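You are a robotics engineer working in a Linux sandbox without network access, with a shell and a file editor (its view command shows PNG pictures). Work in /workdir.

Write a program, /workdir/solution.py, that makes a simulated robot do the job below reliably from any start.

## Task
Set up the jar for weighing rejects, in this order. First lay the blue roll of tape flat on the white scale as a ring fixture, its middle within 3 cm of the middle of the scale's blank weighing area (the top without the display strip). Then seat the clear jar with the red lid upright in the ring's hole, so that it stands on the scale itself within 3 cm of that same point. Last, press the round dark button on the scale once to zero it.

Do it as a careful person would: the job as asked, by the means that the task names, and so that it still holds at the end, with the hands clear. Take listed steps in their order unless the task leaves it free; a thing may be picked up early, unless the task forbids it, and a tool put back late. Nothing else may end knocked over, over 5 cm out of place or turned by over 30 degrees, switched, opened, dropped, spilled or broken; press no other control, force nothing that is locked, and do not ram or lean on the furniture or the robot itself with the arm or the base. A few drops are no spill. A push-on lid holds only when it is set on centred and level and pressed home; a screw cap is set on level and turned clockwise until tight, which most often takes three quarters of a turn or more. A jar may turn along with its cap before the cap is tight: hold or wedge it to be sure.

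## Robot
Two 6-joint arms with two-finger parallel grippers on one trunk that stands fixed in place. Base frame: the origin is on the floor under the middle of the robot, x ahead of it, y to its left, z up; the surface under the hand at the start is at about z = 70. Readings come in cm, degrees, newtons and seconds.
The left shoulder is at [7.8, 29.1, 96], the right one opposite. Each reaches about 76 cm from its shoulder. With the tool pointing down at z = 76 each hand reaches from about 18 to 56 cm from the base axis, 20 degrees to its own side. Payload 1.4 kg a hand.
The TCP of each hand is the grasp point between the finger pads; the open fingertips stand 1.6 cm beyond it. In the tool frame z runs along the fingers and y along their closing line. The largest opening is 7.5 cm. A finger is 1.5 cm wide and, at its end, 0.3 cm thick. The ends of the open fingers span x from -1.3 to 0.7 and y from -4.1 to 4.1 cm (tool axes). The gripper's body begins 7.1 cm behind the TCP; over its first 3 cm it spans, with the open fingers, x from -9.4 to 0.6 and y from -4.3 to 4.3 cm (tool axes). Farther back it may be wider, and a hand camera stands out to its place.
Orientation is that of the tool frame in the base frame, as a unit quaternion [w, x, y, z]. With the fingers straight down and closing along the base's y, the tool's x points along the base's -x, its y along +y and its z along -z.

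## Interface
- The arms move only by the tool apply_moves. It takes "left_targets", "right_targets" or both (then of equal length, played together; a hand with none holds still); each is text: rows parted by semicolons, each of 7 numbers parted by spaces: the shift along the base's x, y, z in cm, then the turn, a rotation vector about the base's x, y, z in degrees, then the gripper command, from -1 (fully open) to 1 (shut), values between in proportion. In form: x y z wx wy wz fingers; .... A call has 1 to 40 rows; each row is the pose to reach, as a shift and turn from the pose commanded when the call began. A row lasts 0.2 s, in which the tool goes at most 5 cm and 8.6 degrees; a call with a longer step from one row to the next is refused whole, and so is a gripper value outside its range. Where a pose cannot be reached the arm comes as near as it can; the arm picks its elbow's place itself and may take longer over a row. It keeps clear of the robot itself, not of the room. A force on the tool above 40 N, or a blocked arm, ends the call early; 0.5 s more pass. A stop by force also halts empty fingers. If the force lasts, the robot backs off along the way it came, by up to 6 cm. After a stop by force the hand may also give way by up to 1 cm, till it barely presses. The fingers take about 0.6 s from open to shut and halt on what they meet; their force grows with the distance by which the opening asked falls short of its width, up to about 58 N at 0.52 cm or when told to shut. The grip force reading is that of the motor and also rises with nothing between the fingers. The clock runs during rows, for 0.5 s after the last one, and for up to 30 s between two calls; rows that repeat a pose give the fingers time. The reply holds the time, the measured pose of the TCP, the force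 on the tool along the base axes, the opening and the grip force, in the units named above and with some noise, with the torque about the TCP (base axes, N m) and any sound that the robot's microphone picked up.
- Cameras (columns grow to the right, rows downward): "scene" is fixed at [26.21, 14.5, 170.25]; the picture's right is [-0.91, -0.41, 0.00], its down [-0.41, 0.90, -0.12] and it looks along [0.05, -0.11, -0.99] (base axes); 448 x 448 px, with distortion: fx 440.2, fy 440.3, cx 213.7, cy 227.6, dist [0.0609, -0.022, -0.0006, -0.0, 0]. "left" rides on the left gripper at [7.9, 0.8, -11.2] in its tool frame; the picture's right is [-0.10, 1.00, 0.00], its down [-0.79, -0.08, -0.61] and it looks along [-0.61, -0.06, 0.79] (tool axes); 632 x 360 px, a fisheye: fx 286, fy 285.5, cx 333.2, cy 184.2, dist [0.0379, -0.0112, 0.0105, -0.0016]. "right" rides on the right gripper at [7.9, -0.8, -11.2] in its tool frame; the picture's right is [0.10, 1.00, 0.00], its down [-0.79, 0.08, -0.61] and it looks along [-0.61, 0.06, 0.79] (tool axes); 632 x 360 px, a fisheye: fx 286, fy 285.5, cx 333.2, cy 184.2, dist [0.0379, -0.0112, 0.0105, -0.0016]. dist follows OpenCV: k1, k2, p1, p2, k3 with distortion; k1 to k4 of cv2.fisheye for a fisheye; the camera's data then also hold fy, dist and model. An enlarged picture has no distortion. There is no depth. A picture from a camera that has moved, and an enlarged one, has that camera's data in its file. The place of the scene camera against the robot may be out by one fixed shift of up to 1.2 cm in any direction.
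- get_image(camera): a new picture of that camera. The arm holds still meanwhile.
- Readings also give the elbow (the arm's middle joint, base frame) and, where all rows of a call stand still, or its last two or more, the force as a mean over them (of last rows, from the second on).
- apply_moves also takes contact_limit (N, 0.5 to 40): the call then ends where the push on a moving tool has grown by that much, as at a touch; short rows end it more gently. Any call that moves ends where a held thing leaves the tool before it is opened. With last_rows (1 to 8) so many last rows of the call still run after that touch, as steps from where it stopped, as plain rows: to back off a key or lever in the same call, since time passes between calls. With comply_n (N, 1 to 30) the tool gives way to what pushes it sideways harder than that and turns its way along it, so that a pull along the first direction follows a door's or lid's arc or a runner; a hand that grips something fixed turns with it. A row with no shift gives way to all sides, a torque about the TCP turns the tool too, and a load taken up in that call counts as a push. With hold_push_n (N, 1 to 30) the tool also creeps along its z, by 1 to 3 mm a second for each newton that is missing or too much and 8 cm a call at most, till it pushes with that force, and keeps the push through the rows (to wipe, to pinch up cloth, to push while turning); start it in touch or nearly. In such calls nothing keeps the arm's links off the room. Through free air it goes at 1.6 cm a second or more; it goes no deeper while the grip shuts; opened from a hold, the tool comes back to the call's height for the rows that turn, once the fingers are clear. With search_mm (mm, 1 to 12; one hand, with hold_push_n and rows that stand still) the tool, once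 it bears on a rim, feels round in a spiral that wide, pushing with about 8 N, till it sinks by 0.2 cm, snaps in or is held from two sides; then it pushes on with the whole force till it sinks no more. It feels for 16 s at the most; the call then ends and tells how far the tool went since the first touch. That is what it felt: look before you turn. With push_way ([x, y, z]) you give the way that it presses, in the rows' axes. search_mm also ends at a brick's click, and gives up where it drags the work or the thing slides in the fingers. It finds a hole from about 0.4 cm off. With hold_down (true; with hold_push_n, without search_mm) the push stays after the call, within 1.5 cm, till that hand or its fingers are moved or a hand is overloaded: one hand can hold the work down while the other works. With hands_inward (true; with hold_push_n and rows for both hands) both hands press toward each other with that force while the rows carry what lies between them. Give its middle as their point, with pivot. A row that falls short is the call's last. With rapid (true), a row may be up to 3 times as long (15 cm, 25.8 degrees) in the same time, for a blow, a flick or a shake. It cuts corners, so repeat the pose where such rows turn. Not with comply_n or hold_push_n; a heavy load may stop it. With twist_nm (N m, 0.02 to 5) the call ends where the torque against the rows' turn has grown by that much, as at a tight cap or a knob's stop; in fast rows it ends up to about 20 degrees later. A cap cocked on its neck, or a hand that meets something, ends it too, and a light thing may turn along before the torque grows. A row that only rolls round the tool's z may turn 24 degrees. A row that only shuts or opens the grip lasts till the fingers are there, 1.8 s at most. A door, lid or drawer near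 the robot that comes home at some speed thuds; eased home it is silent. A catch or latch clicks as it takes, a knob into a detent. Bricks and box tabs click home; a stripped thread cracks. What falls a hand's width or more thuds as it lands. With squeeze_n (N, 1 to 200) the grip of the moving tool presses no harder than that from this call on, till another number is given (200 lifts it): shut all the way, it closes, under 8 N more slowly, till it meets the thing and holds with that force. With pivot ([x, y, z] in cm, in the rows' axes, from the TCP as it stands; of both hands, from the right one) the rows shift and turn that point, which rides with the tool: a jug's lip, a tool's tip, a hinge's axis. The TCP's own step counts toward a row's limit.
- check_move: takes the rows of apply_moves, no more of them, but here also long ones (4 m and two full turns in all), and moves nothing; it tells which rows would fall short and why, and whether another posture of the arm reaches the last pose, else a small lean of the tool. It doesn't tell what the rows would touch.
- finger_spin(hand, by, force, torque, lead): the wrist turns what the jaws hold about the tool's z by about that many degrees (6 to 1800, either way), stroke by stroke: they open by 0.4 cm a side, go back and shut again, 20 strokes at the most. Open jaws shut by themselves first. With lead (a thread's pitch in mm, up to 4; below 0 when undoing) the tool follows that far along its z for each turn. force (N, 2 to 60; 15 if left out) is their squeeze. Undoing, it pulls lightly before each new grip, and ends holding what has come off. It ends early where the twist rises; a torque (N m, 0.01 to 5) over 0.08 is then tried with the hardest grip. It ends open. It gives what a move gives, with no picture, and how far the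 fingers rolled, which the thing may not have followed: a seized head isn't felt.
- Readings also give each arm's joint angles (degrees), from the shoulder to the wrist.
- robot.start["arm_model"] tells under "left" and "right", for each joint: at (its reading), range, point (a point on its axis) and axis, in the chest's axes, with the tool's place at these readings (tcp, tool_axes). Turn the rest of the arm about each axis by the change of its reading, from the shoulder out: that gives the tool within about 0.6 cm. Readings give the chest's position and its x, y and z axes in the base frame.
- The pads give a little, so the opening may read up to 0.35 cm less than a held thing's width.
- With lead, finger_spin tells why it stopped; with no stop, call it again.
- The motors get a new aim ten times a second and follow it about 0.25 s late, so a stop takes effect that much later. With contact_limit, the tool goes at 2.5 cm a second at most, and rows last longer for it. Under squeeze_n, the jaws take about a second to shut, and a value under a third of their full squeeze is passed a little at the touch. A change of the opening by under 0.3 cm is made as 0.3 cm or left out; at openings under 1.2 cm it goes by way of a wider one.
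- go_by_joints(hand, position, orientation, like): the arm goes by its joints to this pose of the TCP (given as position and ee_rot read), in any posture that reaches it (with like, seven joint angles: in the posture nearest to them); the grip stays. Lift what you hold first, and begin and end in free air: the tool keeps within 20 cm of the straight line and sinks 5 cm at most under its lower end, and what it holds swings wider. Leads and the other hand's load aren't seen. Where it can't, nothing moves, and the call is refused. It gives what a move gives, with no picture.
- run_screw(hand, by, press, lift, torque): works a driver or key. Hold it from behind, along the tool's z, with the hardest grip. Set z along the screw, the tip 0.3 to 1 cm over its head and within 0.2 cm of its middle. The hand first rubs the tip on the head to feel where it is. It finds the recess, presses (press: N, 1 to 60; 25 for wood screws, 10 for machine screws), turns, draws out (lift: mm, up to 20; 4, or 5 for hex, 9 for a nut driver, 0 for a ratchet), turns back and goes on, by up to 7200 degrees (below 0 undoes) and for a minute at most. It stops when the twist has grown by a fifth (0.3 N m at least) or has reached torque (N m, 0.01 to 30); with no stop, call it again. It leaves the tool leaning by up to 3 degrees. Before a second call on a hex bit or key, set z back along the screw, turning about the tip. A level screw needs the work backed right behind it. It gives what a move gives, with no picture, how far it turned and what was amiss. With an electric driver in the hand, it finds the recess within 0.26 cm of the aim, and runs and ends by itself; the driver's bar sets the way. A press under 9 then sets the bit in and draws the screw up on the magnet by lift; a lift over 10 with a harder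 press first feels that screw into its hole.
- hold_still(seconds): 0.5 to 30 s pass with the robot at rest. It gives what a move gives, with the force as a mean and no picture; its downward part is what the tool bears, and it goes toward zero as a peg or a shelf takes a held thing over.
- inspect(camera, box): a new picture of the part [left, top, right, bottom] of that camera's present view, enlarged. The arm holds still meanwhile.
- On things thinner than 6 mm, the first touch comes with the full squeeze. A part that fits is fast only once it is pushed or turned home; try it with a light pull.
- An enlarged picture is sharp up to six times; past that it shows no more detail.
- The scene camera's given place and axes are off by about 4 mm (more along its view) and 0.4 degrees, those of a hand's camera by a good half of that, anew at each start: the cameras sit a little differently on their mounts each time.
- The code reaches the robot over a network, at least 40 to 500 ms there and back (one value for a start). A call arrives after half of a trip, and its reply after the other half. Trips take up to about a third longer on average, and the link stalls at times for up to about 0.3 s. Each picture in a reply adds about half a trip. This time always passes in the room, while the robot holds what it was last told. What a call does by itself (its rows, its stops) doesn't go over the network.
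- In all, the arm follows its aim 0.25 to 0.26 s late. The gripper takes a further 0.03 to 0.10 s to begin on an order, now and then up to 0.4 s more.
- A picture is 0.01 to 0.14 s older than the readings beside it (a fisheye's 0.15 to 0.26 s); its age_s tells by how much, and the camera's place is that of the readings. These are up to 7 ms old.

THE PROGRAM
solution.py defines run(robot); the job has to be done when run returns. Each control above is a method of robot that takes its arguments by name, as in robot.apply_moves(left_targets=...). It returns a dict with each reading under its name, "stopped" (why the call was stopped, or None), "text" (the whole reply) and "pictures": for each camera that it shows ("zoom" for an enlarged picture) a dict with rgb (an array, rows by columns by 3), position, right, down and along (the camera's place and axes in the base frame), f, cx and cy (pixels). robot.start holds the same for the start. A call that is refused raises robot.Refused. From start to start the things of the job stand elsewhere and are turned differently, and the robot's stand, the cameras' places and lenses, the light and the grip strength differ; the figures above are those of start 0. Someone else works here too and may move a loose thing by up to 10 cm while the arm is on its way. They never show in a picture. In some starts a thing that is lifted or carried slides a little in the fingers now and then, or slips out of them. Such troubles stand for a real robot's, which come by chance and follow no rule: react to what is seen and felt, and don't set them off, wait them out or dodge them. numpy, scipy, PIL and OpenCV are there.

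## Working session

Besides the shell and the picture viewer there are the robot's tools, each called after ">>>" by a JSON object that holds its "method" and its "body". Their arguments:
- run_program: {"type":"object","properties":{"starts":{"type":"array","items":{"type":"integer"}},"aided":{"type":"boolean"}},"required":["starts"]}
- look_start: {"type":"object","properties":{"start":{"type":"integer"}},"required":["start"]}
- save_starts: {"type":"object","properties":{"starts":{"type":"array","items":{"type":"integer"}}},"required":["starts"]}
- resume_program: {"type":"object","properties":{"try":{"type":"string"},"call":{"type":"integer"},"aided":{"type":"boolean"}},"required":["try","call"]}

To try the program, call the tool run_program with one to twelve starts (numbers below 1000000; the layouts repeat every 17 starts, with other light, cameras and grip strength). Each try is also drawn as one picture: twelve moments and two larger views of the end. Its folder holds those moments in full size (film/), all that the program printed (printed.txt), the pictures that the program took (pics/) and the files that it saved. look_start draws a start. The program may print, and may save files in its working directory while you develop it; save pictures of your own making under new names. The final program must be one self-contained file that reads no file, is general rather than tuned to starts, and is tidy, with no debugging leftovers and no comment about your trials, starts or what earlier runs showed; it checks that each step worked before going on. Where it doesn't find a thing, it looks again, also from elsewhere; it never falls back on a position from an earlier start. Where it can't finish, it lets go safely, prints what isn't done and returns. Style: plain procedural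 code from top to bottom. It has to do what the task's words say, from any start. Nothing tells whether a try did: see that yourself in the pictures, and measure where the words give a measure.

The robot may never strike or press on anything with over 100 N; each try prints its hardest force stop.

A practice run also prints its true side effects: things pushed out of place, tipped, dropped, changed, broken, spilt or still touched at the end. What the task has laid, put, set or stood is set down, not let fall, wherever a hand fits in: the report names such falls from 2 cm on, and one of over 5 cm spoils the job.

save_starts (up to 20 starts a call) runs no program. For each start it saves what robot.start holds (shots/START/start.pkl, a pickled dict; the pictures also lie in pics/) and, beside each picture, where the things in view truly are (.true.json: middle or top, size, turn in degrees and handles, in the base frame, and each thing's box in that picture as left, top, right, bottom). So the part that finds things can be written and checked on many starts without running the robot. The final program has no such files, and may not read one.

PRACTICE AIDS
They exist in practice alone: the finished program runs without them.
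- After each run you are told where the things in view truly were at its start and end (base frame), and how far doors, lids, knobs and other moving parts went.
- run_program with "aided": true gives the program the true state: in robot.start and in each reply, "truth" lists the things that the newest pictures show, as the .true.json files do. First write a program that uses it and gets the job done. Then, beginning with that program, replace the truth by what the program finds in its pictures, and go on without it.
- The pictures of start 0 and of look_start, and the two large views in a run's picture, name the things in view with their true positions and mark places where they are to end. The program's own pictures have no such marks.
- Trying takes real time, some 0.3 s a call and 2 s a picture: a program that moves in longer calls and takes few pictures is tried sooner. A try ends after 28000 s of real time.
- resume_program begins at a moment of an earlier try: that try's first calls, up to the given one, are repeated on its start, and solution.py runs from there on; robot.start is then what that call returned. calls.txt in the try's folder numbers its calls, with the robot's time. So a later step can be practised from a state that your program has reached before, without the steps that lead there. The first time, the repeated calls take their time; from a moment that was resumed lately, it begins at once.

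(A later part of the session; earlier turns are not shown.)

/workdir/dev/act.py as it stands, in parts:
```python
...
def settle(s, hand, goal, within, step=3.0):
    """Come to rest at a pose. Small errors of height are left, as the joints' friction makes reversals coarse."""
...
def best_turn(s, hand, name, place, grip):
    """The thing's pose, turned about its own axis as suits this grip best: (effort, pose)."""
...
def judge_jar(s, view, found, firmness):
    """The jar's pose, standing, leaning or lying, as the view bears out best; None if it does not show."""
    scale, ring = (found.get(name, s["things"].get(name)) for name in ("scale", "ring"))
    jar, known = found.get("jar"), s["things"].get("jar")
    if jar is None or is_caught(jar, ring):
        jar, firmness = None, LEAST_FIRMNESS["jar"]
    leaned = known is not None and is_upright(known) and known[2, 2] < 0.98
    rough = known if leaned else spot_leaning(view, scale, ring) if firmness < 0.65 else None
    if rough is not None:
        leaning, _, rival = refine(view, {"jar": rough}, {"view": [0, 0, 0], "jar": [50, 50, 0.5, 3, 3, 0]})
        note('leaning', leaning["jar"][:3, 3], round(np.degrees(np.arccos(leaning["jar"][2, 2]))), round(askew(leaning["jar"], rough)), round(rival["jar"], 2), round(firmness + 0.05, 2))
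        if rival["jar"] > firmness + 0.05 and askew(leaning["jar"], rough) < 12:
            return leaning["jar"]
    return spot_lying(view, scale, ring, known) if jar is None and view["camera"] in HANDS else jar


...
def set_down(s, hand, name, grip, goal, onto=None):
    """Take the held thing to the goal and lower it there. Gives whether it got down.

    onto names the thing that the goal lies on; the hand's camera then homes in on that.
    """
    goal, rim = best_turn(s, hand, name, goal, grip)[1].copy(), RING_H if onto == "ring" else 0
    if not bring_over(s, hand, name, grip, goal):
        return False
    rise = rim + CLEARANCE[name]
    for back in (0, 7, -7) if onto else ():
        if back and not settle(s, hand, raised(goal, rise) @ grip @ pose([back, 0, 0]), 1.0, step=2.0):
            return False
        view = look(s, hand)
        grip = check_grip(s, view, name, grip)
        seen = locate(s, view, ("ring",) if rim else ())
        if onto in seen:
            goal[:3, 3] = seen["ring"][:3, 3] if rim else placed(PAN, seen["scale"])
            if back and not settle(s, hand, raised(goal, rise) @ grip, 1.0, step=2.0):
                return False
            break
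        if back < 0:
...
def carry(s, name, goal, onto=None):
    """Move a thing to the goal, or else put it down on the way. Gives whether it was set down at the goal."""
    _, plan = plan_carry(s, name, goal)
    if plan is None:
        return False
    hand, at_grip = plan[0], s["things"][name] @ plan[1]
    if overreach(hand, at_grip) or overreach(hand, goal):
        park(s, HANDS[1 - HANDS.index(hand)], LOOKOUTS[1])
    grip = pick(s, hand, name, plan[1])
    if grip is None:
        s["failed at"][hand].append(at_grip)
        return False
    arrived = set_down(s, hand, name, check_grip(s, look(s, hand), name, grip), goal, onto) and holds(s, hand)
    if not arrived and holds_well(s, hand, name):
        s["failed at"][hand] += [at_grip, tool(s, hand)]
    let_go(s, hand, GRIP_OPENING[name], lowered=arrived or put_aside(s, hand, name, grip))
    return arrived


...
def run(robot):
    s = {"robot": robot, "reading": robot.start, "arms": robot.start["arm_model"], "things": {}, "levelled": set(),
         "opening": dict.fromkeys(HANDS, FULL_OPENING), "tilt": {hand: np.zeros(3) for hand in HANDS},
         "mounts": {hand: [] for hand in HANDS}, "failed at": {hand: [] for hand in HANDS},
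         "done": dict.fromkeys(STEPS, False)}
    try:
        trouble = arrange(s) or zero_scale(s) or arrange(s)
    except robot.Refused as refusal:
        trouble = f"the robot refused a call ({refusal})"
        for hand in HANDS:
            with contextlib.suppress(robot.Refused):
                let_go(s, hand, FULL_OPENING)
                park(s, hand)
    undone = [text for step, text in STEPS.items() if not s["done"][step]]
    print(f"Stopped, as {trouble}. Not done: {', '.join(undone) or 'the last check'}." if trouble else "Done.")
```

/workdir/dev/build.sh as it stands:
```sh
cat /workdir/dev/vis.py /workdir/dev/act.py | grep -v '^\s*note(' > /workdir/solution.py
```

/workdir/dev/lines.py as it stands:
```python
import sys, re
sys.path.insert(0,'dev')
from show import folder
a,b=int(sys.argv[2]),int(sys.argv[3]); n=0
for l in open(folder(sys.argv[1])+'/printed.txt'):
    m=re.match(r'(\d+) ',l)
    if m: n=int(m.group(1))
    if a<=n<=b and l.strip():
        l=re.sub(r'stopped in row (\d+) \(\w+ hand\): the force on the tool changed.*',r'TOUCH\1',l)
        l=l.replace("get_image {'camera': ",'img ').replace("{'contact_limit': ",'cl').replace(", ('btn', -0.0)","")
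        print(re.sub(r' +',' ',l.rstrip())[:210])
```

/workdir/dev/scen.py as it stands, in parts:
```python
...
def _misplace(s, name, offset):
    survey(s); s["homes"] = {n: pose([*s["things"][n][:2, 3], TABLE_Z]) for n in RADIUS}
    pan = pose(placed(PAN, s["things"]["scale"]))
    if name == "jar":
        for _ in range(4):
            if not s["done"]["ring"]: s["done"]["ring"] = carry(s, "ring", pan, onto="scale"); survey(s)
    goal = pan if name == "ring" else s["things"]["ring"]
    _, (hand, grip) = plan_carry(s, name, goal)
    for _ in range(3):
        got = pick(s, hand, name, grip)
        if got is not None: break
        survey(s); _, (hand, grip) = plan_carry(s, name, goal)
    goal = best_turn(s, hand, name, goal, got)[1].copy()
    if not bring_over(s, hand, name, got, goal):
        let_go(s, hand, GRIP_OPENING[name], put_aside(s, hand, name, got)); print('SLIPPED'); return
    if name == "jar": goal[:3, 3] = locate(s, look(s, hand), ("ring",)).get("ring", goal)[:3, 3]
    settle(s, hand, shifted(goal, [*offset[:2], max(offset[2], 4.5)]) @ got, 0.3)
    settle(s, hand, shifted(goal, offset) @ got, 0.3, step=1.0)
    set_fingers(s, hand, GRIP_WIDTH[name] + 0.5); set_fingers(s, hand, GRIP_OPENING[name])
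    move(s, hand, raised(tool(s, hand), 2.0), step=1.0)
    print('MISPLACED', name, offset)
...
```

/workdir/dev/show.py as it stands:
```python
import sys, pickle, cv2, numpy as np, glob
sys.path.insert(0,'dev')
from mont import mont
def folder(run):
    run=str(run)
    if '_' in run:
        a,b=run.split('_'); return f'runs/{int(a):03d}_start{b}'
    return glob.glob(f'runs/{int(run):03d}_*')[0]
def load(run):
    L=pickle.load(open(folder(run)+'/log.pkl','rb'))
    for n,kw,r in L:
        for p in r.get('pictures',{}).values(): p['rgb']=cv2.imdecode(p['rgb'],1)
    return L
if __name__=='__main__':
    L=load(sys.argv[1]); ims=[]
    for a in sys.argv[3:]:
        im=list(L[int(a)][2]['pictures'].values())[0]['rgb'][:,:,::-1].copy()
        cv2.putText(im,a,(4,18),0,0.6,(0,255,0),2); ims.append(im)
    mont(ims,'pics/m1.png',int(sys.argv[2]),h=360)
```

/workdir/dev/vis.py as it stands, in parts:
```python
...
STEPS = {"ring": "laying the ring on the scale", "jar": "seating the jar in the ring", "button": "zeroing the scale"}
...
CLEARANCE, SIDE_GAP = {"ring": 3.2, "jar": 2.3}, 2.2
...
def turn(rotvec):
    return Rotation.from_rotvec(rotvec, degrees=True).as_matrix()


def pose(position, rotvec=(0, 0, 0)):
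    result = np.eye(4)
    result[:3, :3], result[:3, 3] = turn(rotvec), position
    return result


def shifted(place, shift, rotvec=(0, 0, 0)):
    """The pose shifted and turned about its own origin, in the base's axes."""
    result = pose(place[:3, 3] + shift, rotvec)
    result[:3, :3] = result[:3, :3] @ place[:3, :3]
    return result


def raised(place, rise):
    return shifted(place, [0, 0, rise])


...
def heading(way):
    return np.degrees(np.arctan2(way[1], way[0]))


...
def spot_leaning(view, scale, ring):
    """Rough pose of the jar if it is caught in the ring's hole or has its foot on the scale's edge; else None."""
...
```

```bash
cd /workdir && python - <<'E'
import pickle
rows=pickle.load(open('/tmp/lean.pkl','rb'))
for r in rows:
    if r[5]>r[6] and r[4]<12: print(r)
print(len(rows))
E
python dev/lines.py 32_82 76 135 | cut -c1-230
```

```text
('21_6', 3, 'scene', 0, 3, 0.68, 0.57)
('21_6', 45, 'scene', 0, 3, 0.68, 0.57)
('22_7', 76, 'left', 0, 6, 0.6, 0.57)
('22_6', 3, 'scene', 0, 3, 0.72, 0.58)
('22_6', 47, 'scene', 0, 3, 0.78, 0.57)
('22_6', 67, 'scene', 0, 2, 0.7, 0.62)
('23_52', 133, 'left', 0, 3, 0.76, 0.61)
164
76 t101.2 l 2 by [ 0.11 -0.07 0.88 -0.5 -0.99 -0.16 -0.52] -> [39.9 8.68 81.41] F [0.1, 0.1, -1.9] op 6.24 13.2
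77 t102.7 l 3 by [ 0.04 0.04 -1.31 -0.18 -0.24 0.06 -0.52] -> [40.17 8.56 80.81] F [2.0, -1.1, 0.3] op 6.24 13.4
78 t104.4 l 4 by [ 0. 0. 0. 0. 0. 0. -0.84] -> [40.2 8.57 80.78] F [2.2, -1.2, -0.2] op 6.94 0.0
79 t106.3 l 4 by [ 0. 0. 0. 0. 0. 0. -1.] -> [40.02 8.69 80.65] F [3.1, -1.6, 0.3] op 7.5 0.1
80 t107.8 l 3 by [ 0. 0. 2. 0. 0. 0. -1.] -> [39.78 8.84 81.98] F [0.5, -0.4, -1.8] op 7.5 0.0
MISPLACED jar [-1.2, 1.2, 3.2]
81 t109.4 l 4 by [ 0. 0. 4.02 0. 0. 0. -1. ] -> [39.8 8.81 85.96] F [0.2, 0.3, -1.5] op 7.5 0.1
82 t111.9 l 8 by [-8.8 23.19 9.04 0.12 -0.42 29.95 -1. ] -> [31.51 31.76 95.66] F [4.4, -0.2, 1.0] op 7.5 0.0
83 img 'scene'} [('tape', [41.8, 7.7, 73.0], 0), (' jar', [42.5, 7.6, 76.7], 21)]
 * leaning [41.19 7.72 72.88] 26 1 1.0 0.57
 * scene {'scale': (([40.82, 6.49, 70.32]), -0.2, 0.89), 'ring': (([42.58, 7.26, 72.12]), 0, 0.83), 'jar': (([41.19, 7.72, 72.88]), 26, 1.0)}
84 img 'left'} [('tape', [41.8, 7.7, 73.0], 0), (' jar', [42.5, 7.6, 76.7], 21)]
 * weak [('jar', ([43. , 6.5, 71.8]), 0.35)]
 * leaning [40.39 8.15 72.78] 18 8 0.9 0.57
 * left [3.29 1.86 0. ] {'scale': (([39.56, 6.41, 69.65]), -0.8, 0.77), 'ring': (([41.42, 7.16, 71.45]), 0, 0.55), 'jar': (([40.39, 8.15, 72.78]), 18, 0)}
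85 img 'right'} [('tape', [41.8, 7.7, 73.0], 0), (' jar', [42.5, 7.6, 76.7], 21)]
 * weak [('jar', ([42.4, 7.4, 71.8]), 0.26)]
 * leaning [39.68 8.56 72.98] 22 9 1.0 0.57
 * right [-1.07 0.93 0. ] {'scale': (([38.91, 7.37, 69.85]), 1.9, 0.67), 'ring': (([40.66, 8.25, 71.65]), 0, 0.5), 'jar': (([39.68, 8.56, 72.98]), 22, 0)}
 * plan jar 42 left [ 0.49 0.87 -0.06] [ 0.11 -0.13 -0.98] [42.94 7.06 77.34]
86 t117.7 l 10 by [ 9.83 -22.84 -4.54 -5.91 -6.24 -28.57 -1. ] -> [41.12 9.18 91.47] F [-5.0, 3.2, -1.0] op 7.5 0.2
87 img 'left'} [('tape', [41.8, 7.7, 73.0], 0), (' jar', [42.5, 7.6, 76.7], 21)]
 * weak [('scale', ([40.5, 6.5, 70. ]), 0.25), ('jar', ([43.6, 6.2, 71.8]), 0.22)]
 * weak [('scale', ([40.5, 6.5, 70. ]), 0.25)]
 * leaning [41.02 7.82 72.76] 18 9 0.93 0.57
 * left [3.4 2.22 0. ] {'ring': (([41.51, 7.34, 71.94]), 0, 0.39), 'jar': (([41.02, 7.82, 72.76]), 18, 0)}
88 t120.3 l 4 by [ 3.33 -3.43 -5.26 -0.39 -8.9 0.41 -1. ] -> [44.68 5.56 86.69] F [-0.6, 0.7, 1.0] op 7.5 0.0
89 img 'left'} [('tape', [41.8, 7.7, 73.0], 0), (' jar', [42.5, 7.6, 76.7], 21)]
 * weak [('scale', ([41.5, 6.5, 70. ]), 0.15), ('jar', ([43.6, 6.5, 71.8]), 0.35)]
 * weak [('jar', ([43.6, 6.5, 71.8]), 0.27)]
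 * leaning [41.48 8.11 72.66] 17 2 0.9 0.57
 * left [3.4 2.22 0. ] {'jar': (([41.48, 8.11, 72.66]), 17, 0)}
90 t122.3 l 2 by [-0.61 0.56 -2.34 1.63 -1.7 0.57 -1. ] -> [43.9 6.13 83.8 ] F [3.0, -1.4, 1.4] op 7.5 0.1
91 img 'left'} [('tape', [41.8, 7.7, 73.0], 0), (' jar', [42.5, 7.6, 76.7], 21)]
 * weak [('scale', ([43.5, 6.5, 70. ]), 0.0), ('jar', ([43.9, 6.2, 71.8]), 0.08)]
 * weak [('jar', ([43.9, 6.2, 71.8]), 0.12)]
 * leaning [41.41 8.02 72.66] 17 0 0.81 0.57
 * left [3.4 2.22 0. ] {'jar': (([41.41, 8.02, 72.66]), 17, 0)}
92 t124.3 l 2 by [-0.14 0.07 -0.41 -0.37 -0.54 0.26 -1. ] -> [43.57 6.19 83.04] F [3.3, -1.5, 0.6] op 7.5 0.1
93 t126.6 l 7 by [-0.6 0.61 -2.95 -0.5 -0.4 -0.11 -1. ] -> [43.26 6.55 80.77] F [1.6, 0.2, 0.9] op 7.5 0.0
94 t129.0 l 8 by [-0.95 0.75 -3.41 0.47 0.89 -0.25 -1. ] -> [42.3 7.26 77.44] F [-0.4, -0.1, 1.1] op 7.5 0.0
 * before grip [-0.01 -0.04 0.08]
95 t131.7 l 4 by [ 0. 0. 0. 0. 0. 0. -0.52] {'squeeze_n': 15} -> [42.35 7.2 77.33] F [1.8, -2.3, 1.8] op 6.12 15.6
96 img 'left'} [('tape', [41.8, 7.7, 73.0], 0), (' jar', [42.1, 7.7, 76.6], 14)]
 * held jar 5.127557320711054
97 t134.4 l 7 by [ 0. 0. 5.18 0. 0. 0. -0.52] -> [41.65 7.69 81.17] F [-1.1, 0.2, -2.0] op 6.12 15.7
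98 img 'left'} [('tape', [41.1, 8.3, 73.0], 0), (' jar', [41.4, 8.2, 80.4], 16)]
 * held jar 5.077557320711054
99 t136.7 l 5 by [ 0.79 -0.35 0.58 -11.29 -14.8 0.12 -0.52] -> [42.67 7.18 82.12] F [3.7, -2.4, -2.1] op 6.12 15.8
100 img 'left'} [('tape', [41.1, 8.3, 73.0], 0), (' jar', [42.6, 7.5, 81.0], 2)]
 * held jar 5.1775573207110535
101 img 'left'} [('tape', [41.1, 8.3, 73.0], 0), (' jar', [42.6, 7.5, 81.0], 2)]
 * held jar 5.1775573207110535
 * weak [('ring', ([42.1, 7.7, 71.8]), 0.1)]
 * left [3.01 1.57 0. ] {'scale': (([40.22, 7.14, 70.31]), -3.3, 0.28)}
102 t140.0 l 5 by [-5.17 3.01 -4.43 0.39 0.19 0.07 -0.52] -> [39.59 9. 79.78] F [2.6, -3.1, 2.5] op 6.12 15.1
103 t141.4 l 3 by [-2.09 1.19 -2.09 3.33 5.11 0. -0.52] -> [39.5 8.99 79.64] F [0.6, -0.6, 9.0] op 6.12 15.8
104 t142.9 l 3 by [-2. 1.2 -1.95 3.15 4.89 -0.04 -0.52] -> [36.88 10.52 76.41] F [1.0, -0.9, 5.8] op 6.12 15.2
105 img 'left'} [('tape', [36.4, 11.2, 73.0], 0), (' jar', [36.9, 11.1, 76.2], 0)]
 * held jar 4.577557320711056
 * left [1.94 1.1 0. ] {'scale': (([39.5 , 6.49, 70.17]), -2.4, 0.36), 'ring': (([36.04, 10.9 , 71.97]), 0, 0.29)}
106 t145.2 l 4 by [-0.98 0.46 5.18 -0.03 -2.33 -0.07 -0.52] -> [32.79 13. 79.22] F [1.9, -0.7, -2.0] op 6.12 15.1
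107 t146.9 l 4 by [ 3.11 -2.02 2.37 -4.39 -6.84 -0.17 -0.52] -> [35.18 11.52 81.04] F [1.2, -0.4, -2.2] op 6.12 15.5
108 t148.2 l 2 by [ 0.72 -0.54 0.05 -0.97 -1.21 -0.12 -0.52] -> [36.24 10.72 81.77] F [-0.6, 1.8, 1.7] op 6.12 16.0
109 t149.4 l 2 by [-0.34 0.26 -0.68 0.61 0.77 0.06 -0.52] -> [36.2 10.76 81.35] F [-0.6, 1.8, 1.3] op 6.12 14.3
110 t150.6 l 2 by [-0.3 0.22 -0.05 0.55 0.52 0.06 -0.52] -> [35.95 10.91 81.25] F [0.6, 0.4, 0.8] op 6.12 16.1
111 img 'left'} [('tape', [33.0, 13.7, 73.0], 0), (' jar', [35.9, 11.6, 80.9], 3)]
 * held jar 4.677557320711055
 * weak [('ring', ([33.7, 12.8, 71.8]), 0.17)]
 * left [1.77 1.06 0. ] {'scale': (([39.59, 6.25, 70.35]), -2.6, 0.33)}
112 t152.6 l 2 by [-0.05 0.07 -1.06 0.34 -0.07 -0.01 -0.52] -> [35.84 10.99 80.2 ] F [0.3, 0.4, 0.4] op 6.12 14.9
113 t154.0 l 3 by [ 0.06 -0.01 -0.71 -0.31 -0.27 -0.07 -0.52] -> [35.94 10.97 79.55] F [1.2, 1.2, 2.2] op 6.12 15.3
114 t155.4 l 3 by [-0.04 0.01 -0.68 0.06 0.12 -0.12 -0.52] -> [36.11 10.82 79.1 ] F [-0.6, 0.7, 2.6] op 6.12 15.4
115 t156.8 l 3 by [-0.21 0.16 -0.86 0.41 0.7 0.08 -0.52] -> [36.77 10.46 79.07] F [-1.2, 2.5, 5.3] op 6.12 15.3
116 t158.4 l 4 by [-0.87 0.52 -1.45 1.39 2.27 -0.15 -0.52] -> [37.2 10.18 78.82] F [-1.6, 1.8, 10.6] op 6.1 15.9
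 * held up [ 1.3 -0.8 2.03]
117 t159.7 l 2 by [-1.3 0.8 2.27 1.75 3.08 0.13 -0.52] -> [34.45 11.92 79. ] F [0.4, 0.8, -0.6] op 6.1 15.5
118 t161.0 l 2 by [ 1.45 -0.94 2.09 -2.3 -3.79 0.2 -0.52] -> [34.66 11.67 80.24] F [2.5, -0.4, -2.8] op 6.1 15.7
119 t162.4 l 2 by [ 1.24 -0.69 0.85 -1.72 -2.6 0.12 -0.52] -> [35.52 11.22 80.84] F [-0.8, 0.3, -1.6] op 6.1 14.9
120 t163.6 l 2 by [ 0.38 -0.24 -0.05 -0.54 -0.85 -0.21 -0.52] -> [36.16 10.8 81.21] F [-0.1, 0.7, -0.7] op 6.1 15.6
121 img 'left'} [('tape', [30.6, 15.4, 72.6], 14), (' jar', [36.1, 11.5, 80.9], 3)]
 * held jar 4.827557320711065
 * weak [('ring', ([31.3 , 14.6 , 71.69]), 0.12)]
 * left [1.77 1.12 0. ] {'scale': (([39.62, 6.26, 70.37]), -2.7, 0.35)}
122 t165.7 l 2 by [-0.26 0.18 -1.02 0.32 0.62 -0.19 -0.52] -> [36.26 10.72 80.64] F [0.4, 0.5, 1.4] op 6.1 15.3
123 t166.9 l 2 by [-0.36 0.26 -0.05 0.5 0.72 0.1 -0.52] -> [35.88 10.99 80.37] F [-1.1, 0.4, -0.2] op 6.1 15.9
124 t168.4 l 3 by [ 0.02 -0.01 -0.88 -0.07 -0.14 0.01 -0.52] -> [35.95 10.95 79.73] F [-0.2, 0.0, 0.9] op 6.1 15.3
125 t169.8 l 3 by [-0.05 0.03 -0.86 0.07 -0.18 -0.07 -0.52] -> [36.25 10.81 79.02] F [0.3, -0.3, 3.7] op 6.1 15.0
126 t171.2 l 3 by [-0.35 0.17 -0.78 0.36 0.49 -0.04 -0.52] -> [36.23 10.74 78.82] F [-0.1, 0.2, 5.0] op 6.1 15.4
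127 t172.9 l 4 by [-0.33 0.24 -1.2 0.73 1.15 0.12 -0.52] -> [36.8 10.42 78.32] F [-0.7, 1.3, 6.6] op 6.12 15.6
128 t174.5 l 4 by [-0.9 0.56 -1.33 1.45 2.45 0.1 -0.52] -> [37.15 10.24 77.86] F [1.3, -0.3, 7.3] op 6.12 15.5
 * down [ 1.25 -0.74 1.07]
129 t175.7 l 2 by [ 0. 0. -0.6 0. 0. 0. -0.52] -> [36.59 10.61 76.52] F [0.1, -0.2, 4.8] op 6.14 16.1
130 t177.0 l 2 by [ 0. 0. -0.6 0. 0. 0. -0.52] -> [36.66 10.54 76.49] F [-2.8, 2.7, 10.9] op 6.12 15.0
131 t178.3 l 4 by [ 0. 0. 0. 0. 0. 0. -1.] -> [35.98 11.12 75.53] F [-0.3, -0.2, 1.6] op 7.5 0.1 stopped in row 2 (left hand): the force on the tool passed its limit at 40 N (the readings are from after the sto
132 t179.7 l 3 by [ 0. 0. 2. 0. 0. 0. -1.] -> [35.42 11.45 76.96] F [-0.1, 0.4, -1.7] op 7.5 0.1
133 t181.8 l 6 by [ 0. 0. 9.04 0. 0. 0. -1. ] -> [35.52 11.39 85.92] F [0.0, 0.7, -2.3] op 7.5 0.0
134 t184.4 l 9 by [-4.52 20.61 9.08 8.44 32.58 28.17 -1. ] -> [30.98 31.66 95.47] F [-2.6, -0.7, -1.6] op 7.5 0.0
135 img 'scene'} [('tape', [27.4, 16.9, 72.3], 11), (' jar', [34.9, 12.0, 76.2], 0)]
 * scene {'scale': (([40.82, 6.5 , 70.27]), -0.3, 0.84), 'ring': (([28.34, 16.32, 71.37]), 11, 0.51), 'jar': (([35.72, 11.59, 72.07]), 0, 0.92)}
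```

```bash
cd /workdir && mkdir -p dev/v6 && cp dev/vis.py dev/act.py dev/v6/ && python - <<'E'
import re
p='dev/act.py'; t=open(p).read()
old='''    rough = known if leaned else spot_leaning(view, scale, ring) if firmness < 0.65 else None
'''
new='''    rough = known if leaned else spot_leaning(view, scale, ring) if firmness < 0.65 and "jar" in s["handled"] else None
'''
assert old in t; t=t.replace(old,new)
old='''    """The jar's pose, standing, leaning or lying, as the view bears out best; None if it does not show."""
'''
new='''    """The jar's pose as the view bears out best: standing, lying or, once handled, leaning. None if it is not seen."""
'''
assert old in t; t=t.replace(old,new)
old='''    rise = rim + CLEARANCE[name]
    for back in (0, 7, -7) if onto else ():
        if back and not settle(s, hand, raised(goal, rise) @ grip @ pose([back, 0, 0]), 1.0, step=2.0):
            return False
'''
new='''    rise, level = rim + CLEARANCE[name], turn([0, 0, heading((goal @ grip)[:, 0])])[:, 0]
    for back in (0, 7, -7) if onto else ():
        if back and not settle(s, hand, shifted(raised(goal, rise), back * level) @ grip, 1.0, step=2.0):
            return False
'''
assert old in t; t=t.replace(old,new)
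old='''        s["failed at"][hand].append(at_grip)
        return False
    arrived'''
new='''        s["failed at"][hand].append(at_grip)
        return False
    s["handled"].add(name)
    arrived'''
assert old in t; t=t.replace(old,new)
old='''         "done": dict.fromkeys(STEPS, False)}'''
new='''         "handled": set(), "done": dict.fromkeys(STEPS, False)}'''
assert old in t; t=t.replace(old,new)
open(p,'w').write(t)
p='dev/scen.py'; t=open(p).read()
t=t.replace('''    goal = best_turn(s, hand, name, goal, got)[1].copy()''','''    s["handled"].add(name); goal = best_turn(s, hand, name, goal, got)[1].copy()''')
open(p,'w').write(t)
E
awk 'length>120' dev/vis.py dev/act.py | grep -v note; tail -1 solution.py > /tmp/scenarios.txt; cat dev/wrap.py; head -c 600 runs/032_start82/calls.txt
```

```text
import pickle as _pickle
np.set_printoptions(precision=2, suppress=True, linewidth=220, legacy='1.25')
def note(*a): print('   *', *[str(x).replace('array','') for x in a])
class _Log:
    def __init__(self, robot):
        self.r = robot; self.start = robot.start; self.Refused = robot.Refused; self.log = [('start', {}, robot.start)]
    def __getattr__(self, name):
        f = getattr(self.r, name)
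        def call(**kw):
            r = f(**kw); self.log.append((name, kw, r)); n = len(self.log) - 1
            if name == 'apply_moves':
                h = 'left' if 'left_targets' in kw else 'right'
                rows = kw[h + '_targets'].split(';')
                print(n, 't%.1f' % r['time'], h[0], len(rows), 'by', np.array(rows[-1].split(), float), {k: v for k, v in kw.items() if 'targets' not in k} or '', '->', np.array(r[h + '_position']), 'F', r[h + '_wrist_force'], 'op', r[h + '_opening'], r[h + '_gripper_force'], r['stopped'] or '', [(k, v) for k, v in r.items() if 'sound' in k or 'heard' in k] or '')
            else:
                tr = [(t['name'][-4:], t['centre'], t['tilt']) for t in r.get('truth', []) if t['name'] in ('masking tape', 'reject jar')] + [('btn', t['now']) for t in r.get('truth', []) if 'tare' in t['name']]
                print(n, name, kw, tr or '')
            return r
        return call
_run = run
def run(robot):
    w = _Log(robot)
    try: _run(w)
    finally:
        for n, kw, r in w.log:
            for p in r.get('pictures', {}).values(): p['rgb'] = cv2.imencode('.png', p['rgb'])[1]
        _pickle.dump(w.log, open('log.pkl', 'wb'))
        print(' ' * 3000)
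1 1.9 s apply_moves
2 4.1 s apply_moves
3 4.4 s get_image
4 5.2 s get_image
5 5.9 s get_image
6 8.9 s apply_moves
7 9.3 s get_image
8 11.7 s apply_moves
9 12.0 s get_image
10 13.7 s apply_moves
11 14.0 s get_image
12 15.5 s apply_moves
13 17.1 s apply_moves
14 18.6 s apply_moves
15 21.3 s apply_moves
16 21.6 s get_image
17 23.6 s apply_moves
18 24.0 s get_image
19 26.3 s apply_moves
20 26.6 s get_image
21 28.9 s apply_moves
22 29.2 s get_image
23 31.5 s apply_moves
24 31.9 s get_image
25 34.1 s apply_moves
26 34.5 s get_image
27 36.8 s apply_moves
28 37.1 s get_image
29 39.4 s apply_moves
30 3
```

```bash
cd /workdir && cat dev/vis.py dev/act.py dev/wrap.py dev/scen.py /tmp/scenarios.txt > solution.py && python -c "import solution" && echo ok
```

```text
ok
```

>>> {"method": "run_program", "body": {"starts": [82,64,88,89,90,91], "aided": true}}

```text
start 82: the program ran to its end; ended at 324 s after 231 calls; force stops 0; side effects: none; picture: runs/033_start82/film.png
truly, at the start (base frame, cm): masking tape middle [39.2, -24.5, 71.2], turned 127.0 degrees; kitchen scale pan top [41.8, 7.0, 71.8], turned -90.0 degrees; reject jar middle [43.2, 35.2, 74.4], turned 100.0 degrees; kitchen scale tare button middle [31.4, 1.5, 71.9], slid to -0.0 (shut 0.0, open 0.2); kitchen scale middle [40.0, 7.0, 70.9], turned -90.0 degrees; jar lid middle [43.2, 35.2, 78.4], turned 100.0 degrees; rubber stamp middle [58.0, 27.0, 73.4], turned -95.0 degrees; green parts tray middle [61.5, -26.0, 71.7], turned 84.0 degrees; desk lamp middle [62.5, 36.6, 92.8], turned 20.0 degrees
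truly, at the end (base frame, cm): masking tape middle [41.3, 7.5, 73.0], turned 126.0 degrees; kitchen scale pan top [41.8, 7.0, 71.8], turned -90.0 degrees; reject jar middle [41.6, 7.2, 76.2], turned 38.0 degrees; kitchen scale tare button middle [31.4, 1.5, 71.9], slid to -0.0 (shut 0.0, open 0.2); jar lid middle [41.6, 7.2, 80.2], turned 38.0 degrees; desk lamp middle [62.5, 36.6, 92.8], turned 20.0 degrees; rubber stamp middle [58.0, 27.0, 73.4], turned -95.0 degrees; kitchen scale middle [40.0, 7.0, 70.9], turned -90.0 degrees; green parts tray middle [61.5, -26.0, 71.7], turned 84.0 degrees; white parts tray middle [60.5, -45.0, 71.5], turned 93.0 degrees; desk lamp switch middle [64.4, 45.0, 72.2], slid to -0.0 (shut 0.0, open 0.2)
truly, parts that move: kitchen scale tare button slides from 0 (shut) to 2 (open) mm: -0 at the start, -0 to 2 on the way, -0 at the end; desk lamp switch slides from 0 (shut) to 2 (open) mm: -0 at the start, -0 to -0 on the way, -0 at the end; cord lock button slides from 0 (shut) to 3 (open) mm: -0 at the start, -0 to -0 on the way, -0 at the end

start 64: the program ran to its end; ended at 203 s after 182 calls; force stops 0; side effects: none; picture: runs/033_start64/film.png
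truly, at the start (base frame, cm): masking tape middle [45.8, -17.5, 71.2], turned 90.0 degrees; kitchen scale pan top [41.8, 7.0, 71.8], turned -90.0 degrees; reject jar middle [39.1, 40.5, 74.4], turned 157.0 degrees; kitchen scale tare button middle [31.4, 1.5, 71.9], slid to -0.0 (shut 0.0, open 0.2); kitchen scale middle [40.0, 7.0, 70.9], turned -90.0 degrees; jar lid middle [39.1, 40.5, 78.4], turned 157.0 degrees; white parts tray middle [60.5, -45.0, 71.5], turned 93.0 degrees; rubber stamp middle [58.0, 27.0, 73.4], turned -95.0 degrees; green parts tray middle [61.5, -26.0, 71.7], turned 84.0 degrees; cord lock plunger middle [70.9, -43.2, 70.2], turned -62.0 degrees; cord lock plunger middle [71.9, -45.2, 70.2], turned -36.0 degrees; cord lock plunger middle [71.7, -41.3, 70.2], turned 41.0 degrees; cord lock housing middle [72.8, -42.9, 70.4], turned 104.0 degrees; desk lamp middle [62.5, 36.6, 92.8], turned 20.0 degrees; cord lock housing middle [73.8, -42.9, 71.1], turned -133.0 degrees; cord lock plunger middle [72.6, -39.3, 70.2], turned 18.0 degrees
truly, at the end (base frame, cm): masking tape middle [41.4, 7.6, 73.0], turned 104.0 degrees; kitchen scale pan top [41.8, 7.0, 71.8], turned -90.0 degrees; reject jar middle [41.6, 8.2, 76.2], turned 155.0 degrees; kitchen scale tare button middle [31.4, 1.5, 71.9], slid to -0.0 (shut 0.0, open 0.2); jar lid middle [41.6, 8.2, 80.2], turned 155.0 degrees; desk lamp middle [62.5, 36.6, 92.8], turned 20.0 degrees; kitchen scale middle [40.0, 7.0, 70.9], turned -90.0 degrees; rubber stamp middle [58.0, 27.0, 73.4], turned -95.0 degrees; green parts tray middle [61.5, -26.0, 71.7], turned 84.0 degrees; white parts tray middle [60.5, -45.0, 71.5], turned 93.0 degrees; desk lamp switch middle [64.4, 44.9, 72.2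], slid to -0.0 (shut 0.0, open 0.2)
truly, parts that move: kitchen scale tare button slides from 0 (shut) to 2 (open) mm: -0 at the start, -0 to 2 on the way, -0 at the end; desk lamp switch slides from 0 (shut) to 2 (open) mm: -0 at the start, -0 to -0 on the way, -0 at the end; cord lock button slides from 0 (shut) to 3 (open) mm: -0 at the start, -0 to -0 on the way, -0 at the end

start 88: the program ran to its end; ended at 180 s after 162 calls; force stops 0; side effects: pick jar tipped; picture: runs/033_start88/film.png
truly, at the start (base frame, cm): masking tape middle [47.1, -19.7, 71.2], turned -45.0 degrees; kitchen scale pan top [46.8, 7.0, 71.8], turned -90.0 degrees; reject jar middle [44.1, 29.4, 74.4], turned 178.0 degrees; kitchen scale tare button middle [36.4, 1.5, 71.9], slid to -0.0 (shut 0.0, open 0.2); jar lid middle [44.1, 29.4, 78.4], turned 178.0 degrees; kitchen scale middle [45.0, 7.0, 70.9], turned -90.0 degrees; rubber stamp middle [63.0, 27.0, 73.4], turned -95.0 degrees; desk lamp middle [67.5, 36.6, 92.8], turned 20.0 degrees
truly, at the end (base frame, cm): masking tape middle [46.9, 8.6, 73.0], turned -26.0 degrees; kitchen scale pan top [46.8, 7.0, 71.8], turned -90.0 degrees; kitchen scale tare button middle [36.4, 1.5, 71.9], slid to -0.0 (shut 0.0, open 0.2); kitchen scale middle [45.0, 7.0, 70.9], turned -90.0 degrees; rubber stamp middle [63.0, 27.0, 73.4], turned -95.0 degrees; green parts tray middle [66.5, -26.0, 71.7], turned 84.0 degrees; desk lamp middle [67.5, 36.6, 92.8], turned 20.0 degrees
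truly, parts that move: kitchen scale tare button slides from 0 (shut) to 2 (open) mm: -0 at the start, -0 to -0 on the way, -0 at the end; cord lock button slides from 0 (shut) to 3 (open) mm: -0 at the start, -0 to -0 on the way, -0 at the end; desk lamp switch slides from 0 (shut) to 2 (open) mm: -0 at the start, -0 to -0 on the way, -0 at the end

start 89: the program ran to its end; ended at 469 s after 301 calls; force stops 0; side effects: none; picture: runs/033_start89/film.png
truly, at the start (base frame, cm): masking tape middle [35.0, -25.9, 71.2], turned 148.0 degrees; kitchen scale pan top [46.8, 2.0, 71.8], turned -90.0 degrees; reject jar middle [33.3, 26.7, 74.4], turned -70.0 degrees; kitchen scale tare button middle [36.4, -3.5, 71.9], slid to -0.0 (shut 0.0, open 0.2); jar lid middle [33.3, 26.7, 78.4], turned -71.0 degrees; kitchen scale middle [45.0, 2.0, 70.9], turned -90.0 degrees; green parts tray middle [66.5, -31.0, 71.7], turned 84.0 degrees; rubber stamp middle [63.0, 22.0, 73.4], turned -95.0 degrees
truly, at the end (base frame, cm): masking tape middle [46.0, 1.4, 73.0], turned 177.0 degrees; kitchen scale pan top [46.8, 2.0, 71.8], turned -90.0 degrees; reject jar middle [46.0, 1.7, 76.2], turned -137.0 degrees; kitchen scale tare button middle [36.4, -3.5, 71.9], slid to -0.0 (shut 0.0, open 0.2); jar lid middle [46.0, 1.7, 80.2], turned -137.0 degrees; desk lamp middle [67.5, 31.6, 92.8], turned 20.0 degrees; rubber stamp middle [63.0, 22.0, 73.4], turned -95.0 degrees; kitchen scale middle [45.0, 2.0, 70.9], turned -90.0 degrees; green parts tray middle [66.5, -31.0, 71.7], turned 84.0 degrees
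truly, parts that move: kitchen scale tare button slides from 0 (shut) to 2 (open) mm: -0 at the start, -0 to 2 on the way, -0 at the end; cord lock button slides from 0 (shut) to 3 (open) mm: -0 at the start, -0 to -0 on the way, -0 at the end; desk lamp switch slides from 0 (shut) to 2 (open) mm: -0 at the start, -0 to -0 on the way, -0 at the end

start 90: the program ran to its end; ended at 291 s after 193 calls; force stops 0; side effects: pick jar tipped; picture: runs/033_start90/film.png
truly, at the start (base frame, cm): masking tape middle [34.3, -31.6, 71.2], turned 151.0 degrees; kitchen scale pan top [46.8, 2.0, 71.8], turned -90.0 degrees; reject jar middle [30.7, 25.3, 74.4], turned 100.0 degrees; kitchen scale tare button middle [36.4, -3.5, 71.9], slid to -0.0 (shut 0.0, open 0.2); jar lid middle [30.7, 25.3, 78.4], turned 100.0 degrees; kitchen scale middle [45.0, 2.0, 70.9], turned -90.0 degrees; rubber stamp middle [63.0, 22.0, 73.4], turned -95.0 degrees; desk lamp middle [67.5, 31.6, 92.8], turned 20.0 degrees; green parts tray middle [66.5, -31.0, 71.7], turned 84.0 degrees
truly, at the end (base frame, cm): masking tape middle [45.6, 1.4, 73.0], turned -161.0 degrees; kitchen scale pan top [46.8, 2.0, 71.8], turned -90.0 degrees; reject jar middle [46.4, 1.9, 76.4], turned -38.0 degrees; kitchen scale tare button middle [36.4, -3.5, 71.9], slid to -0.0 (shut 0.0, open 0.2); desk lamp middle [67.5, 31.6, 92.8], turned 20.0 degrees; jar lid middle [49.7, 3.9, 77.3], turned -38.0 degrees; rubber stamp middle [63.0, 22.0, 73.4], turned -95.0 degrees; kitchen scale middle [45.0, 2.0, 70.9], turned -90.0 degrees; green parts tray middle [66.5, -31.0, 71.7], turned 84.0 degrees
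truly, parts that move: kitchen scale tare button slides from 0 (shut) to 2 (open) mm: -0 at the start, -0 to -0 on the way, -0 at the end; cord lock button slides from 0 (shut) to 3 (open) mm: -0 at the start, -0 to -0 on the way, -0 at the end; desk lamp switch slides from 0 (shut) to 2 (open) mm: -0 at the start, -0 to -0 on the way, -0 at the end

start 91: the program ran to its end; ended at 223 s after 185 calls; force stops 0; side effects: none; picture: runs/033_start91/film.png
truly, at the start (base frame, cm): masking tape middle [36.8, -25.7, 71.2], turned -102.0 degrees; kitchen scale pan top [41.8, 2.0, 71.8], turned -90.0 degrees; reject jar middle [34.8, 17.0, 74.4], turned 143.0 degrees; kitchen scale tare button middle [31.4, -3.5, 71.9], slid to -0.0 (shut 0.0, open 0.2); jar lid middle [34.8, 17.0, 78.4], turned 143.0 degrees; kitchen scale middle [40.0, 2.0, 70.9], turned -90.0 degrees; rubber stamp middle [58.0, 22.0, 73.4], turned -95.0 degrees; desk lamp middle [62.5, 31.6, 92.8], turned 20.0 degrees; green parts tray middle [61.5, -31.0, 71.7], turned 84.0 degrees; desk lamp switch middle [64.4, 39.9, 72.2], slid to -0.0 (shut 0.0, open 0.2); cord lock button middle [70.1, -16.2, 70.8], slid to -0.0 (shut 0.0, open 0.3); finished cord lock middle [70.8, -19.9, 70.8], turned -167.0 degrees; cord lock button middle [71.0, -20.5, 70.8], slid to -0.0 (shut 0.0, open 0.3); finished cord lock middle [70.7, -16.0, 70.8], turned 109.0 degrees; index card middle [74.0, 23.0, 70.0], turned -88.0 degrees; finished cord lock middle [70.9, -12.2, 70.8], turned -132.0 degrees
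truly, at the end (base frame, cm): masking tape middle [41.7, 1.3, 73.0], turned -85.0 degrees; kitchen scale pan top [41.8, 2.0, 71.8], turned -90.0 degrees; reject jar middle [41.6, 1.5, 76.2], turned 158.0 degrees; kitchen scale tare button middle [31.4, -3.5, 71.9], slid to -0.0 (shut 0.0, open 0.2); desk lamp middle [62.5, 31.6, 92.8], turned 20.0 degrees; jar lid middle [41.6, 1.5, 80.2], turned 158.0 degrees; rubber stamp middle [58.0, 22.0, 73.4], turned -95.0 degrees; green parts tray middle [61.5, -31.0, 71.7], turned 84.0 degrees; kitchen scale middle [40.0, 2.0, 70.9], turned -90.0 degrees; desk lamp switch middle [64.4, 39.9, 72.2], slid to -0.0 (shut 0.0, open 0.2); white parts tray middle [60.5, -50.0, 71.5], turned 93.0 degrees
truly, parts that move: kitchen scale tare button slides from 0 (shut) to 2 (open) mm: -0 at the start, -0 to 2 on the way, -0 at the end; desk lamp switch slides from 0 (shut) to 2 (open) mm: -0 at the start, -0 to -0 on the way, -0 at the end; cord lock button slides from 0 (shut) to 3 (open) mm: -0 at the start, -0 to -0 on the way, -0 at the end
```

```bash
cd /workdir && python dev/summ.py 33 | cut -c1-700
```

```text
033_start64 183 calls 200s 0.7@73.0 1.2@76.2 d0.6 MISPLACED jar [0, 1.5, 3.2]Done. 75 let  jar [ 0.7 -0.7 -1.3] tilt 30 | 76 MOVED  jar [ 0.3 -1.6 -1.7] tilt 61 | 93 held  jar tilt 65 | 95 MOVED tape [-0.7 -0.2  0. ] tilt 0 | 170 click
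033_start82 232 calls 318s 0.7@73.0 0.3@76.2 d0.4 MISPLACED jar [-1.2, 1.2, 3.2]Done. 78 let  jar [ 2.5 -2.2 -3. ] tilt 61 | 103 held  jar tilt 61 | 105 MOVED tape [-0.5  0.   0. ] tilt 0 | 105 held  jar tilt 63 | 109 held  jar tilt 68 | 111 held  jar tilt 71 | 113 held  jar tilt 74 | 115 held  jar tilt 79 | 117 held  jar tilt 82 | 124 held  jar tilt 88 | 125 held  jar tilt 90 | 126 let  jar [-0.6 -0.1  0.1] tilt 90 | 143 held  jar tilt 90 | 219 click
033_start88 163 calls 179s  MISPLACED jar [0, 1.5, 3.2]Stopped, as there is no sign of the jar. Not done: seating the jar in the ring, zeroing the scale. 76 let  jar [ 0.2 -0.4 -1.4] tilt 8 | 77 MOVED  jar [ 0.4 -0.5 -1.4] tilt 26 | 77 MOVED tape [0.1 0.7 0. ] tilt 0 | 93 held  jar tilt 26 | 95 MOVED tape [-0.6  0.3  0. ] tilt 0 | 145 let  jar [-5.   0.7  0.9] tilt 49 | 146 MOVED  jar [-26.    3.3 -70.7] tilt 71 | 146 thud, thud | 147 MOVED  jar [32.4 -1.3 -1.4] tilt 90 | 148 MOVED  jar [21.   9.8  0. ] tilt 90 | 149 MOVED  jar [19.5  8.6  0. ] tilt 90 | 150 MOVED  jar [0.7 0.3 0. ] tilt 90 | 151 MOVED  jar [2.3 1.  0. ] tilt 90
033_start89 302 calls 464s 1.0@73.0 0.9@76.2 d0.3 MISPLACED jar [-1.5, -0.5, 3.2]Done. 75 let  jar [ 0.6  0.  -1.5] tilt 13 | 78 MOVED  jar [ 1.7  0.3 -1.4] tilt 61 | 167 held  jar tilt 66 | 169 MOVED tape [-0.6 -0.5  0. ] tilt 0 | 169 held  jar tilt 68 | 173 held  jar tilt 71 | 175 held  jar tilt 74 | 177 held  jar tilt 77 | 179 held  jar tilt 80 | 181 held  jar tilt 83 | 183 held  jar tilt 85 | 188 held  jar tilt 87 | 189 held  jar tilt 91 | 193 MOVED  jar [-2.1  0.4  0. ] tilt 90 | 207 held  jar tilt 91 | 289 click
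033_start90 194 calls 272s 1.3@73.0 0.4@76.4 d0.9 MISPLACED jar [-1.5, -0.5, 3.2]Stopped, as too many moves have failed. Not done: seating the jar in the ring, zeroing the scale. 35 held tape tilt 4 | 80 let  jar [ 0.3  0.2 -0.4] tilt 9 | 83 MOVED  jar [ 2.   0.3 -2. ] tilt 66 | 122 held  jar tilt 67 | 124 MOVED tape [-0.8 -0.1  0. ] tilt 0 | 124 STOP the held thing left the tool;  | 124 let  jar [-1.   0.5  0.4] tilt 83 | 125 MOVED  jar [-0.1 -0.6 -0.3] tilt 78 | 179 MOVED  jar [-0.6 -1.4  0. ] tilt 77 | 179 MOVED tape [-0.6 -1.4  0. ] tilt 0
033_start91 186 calls 219s 0.7@73.0 0.5@76.2 d0.2 MISPLACED jar [0, 1.5, 3.2]Done. 72 let  jar [ 0.2 -2.3 -3.5] tilt 78 | 101 held  jar tilt 78 | 119 let  jar [-0.3 -0.5 -0.2] tilt 0 | 173 click
```

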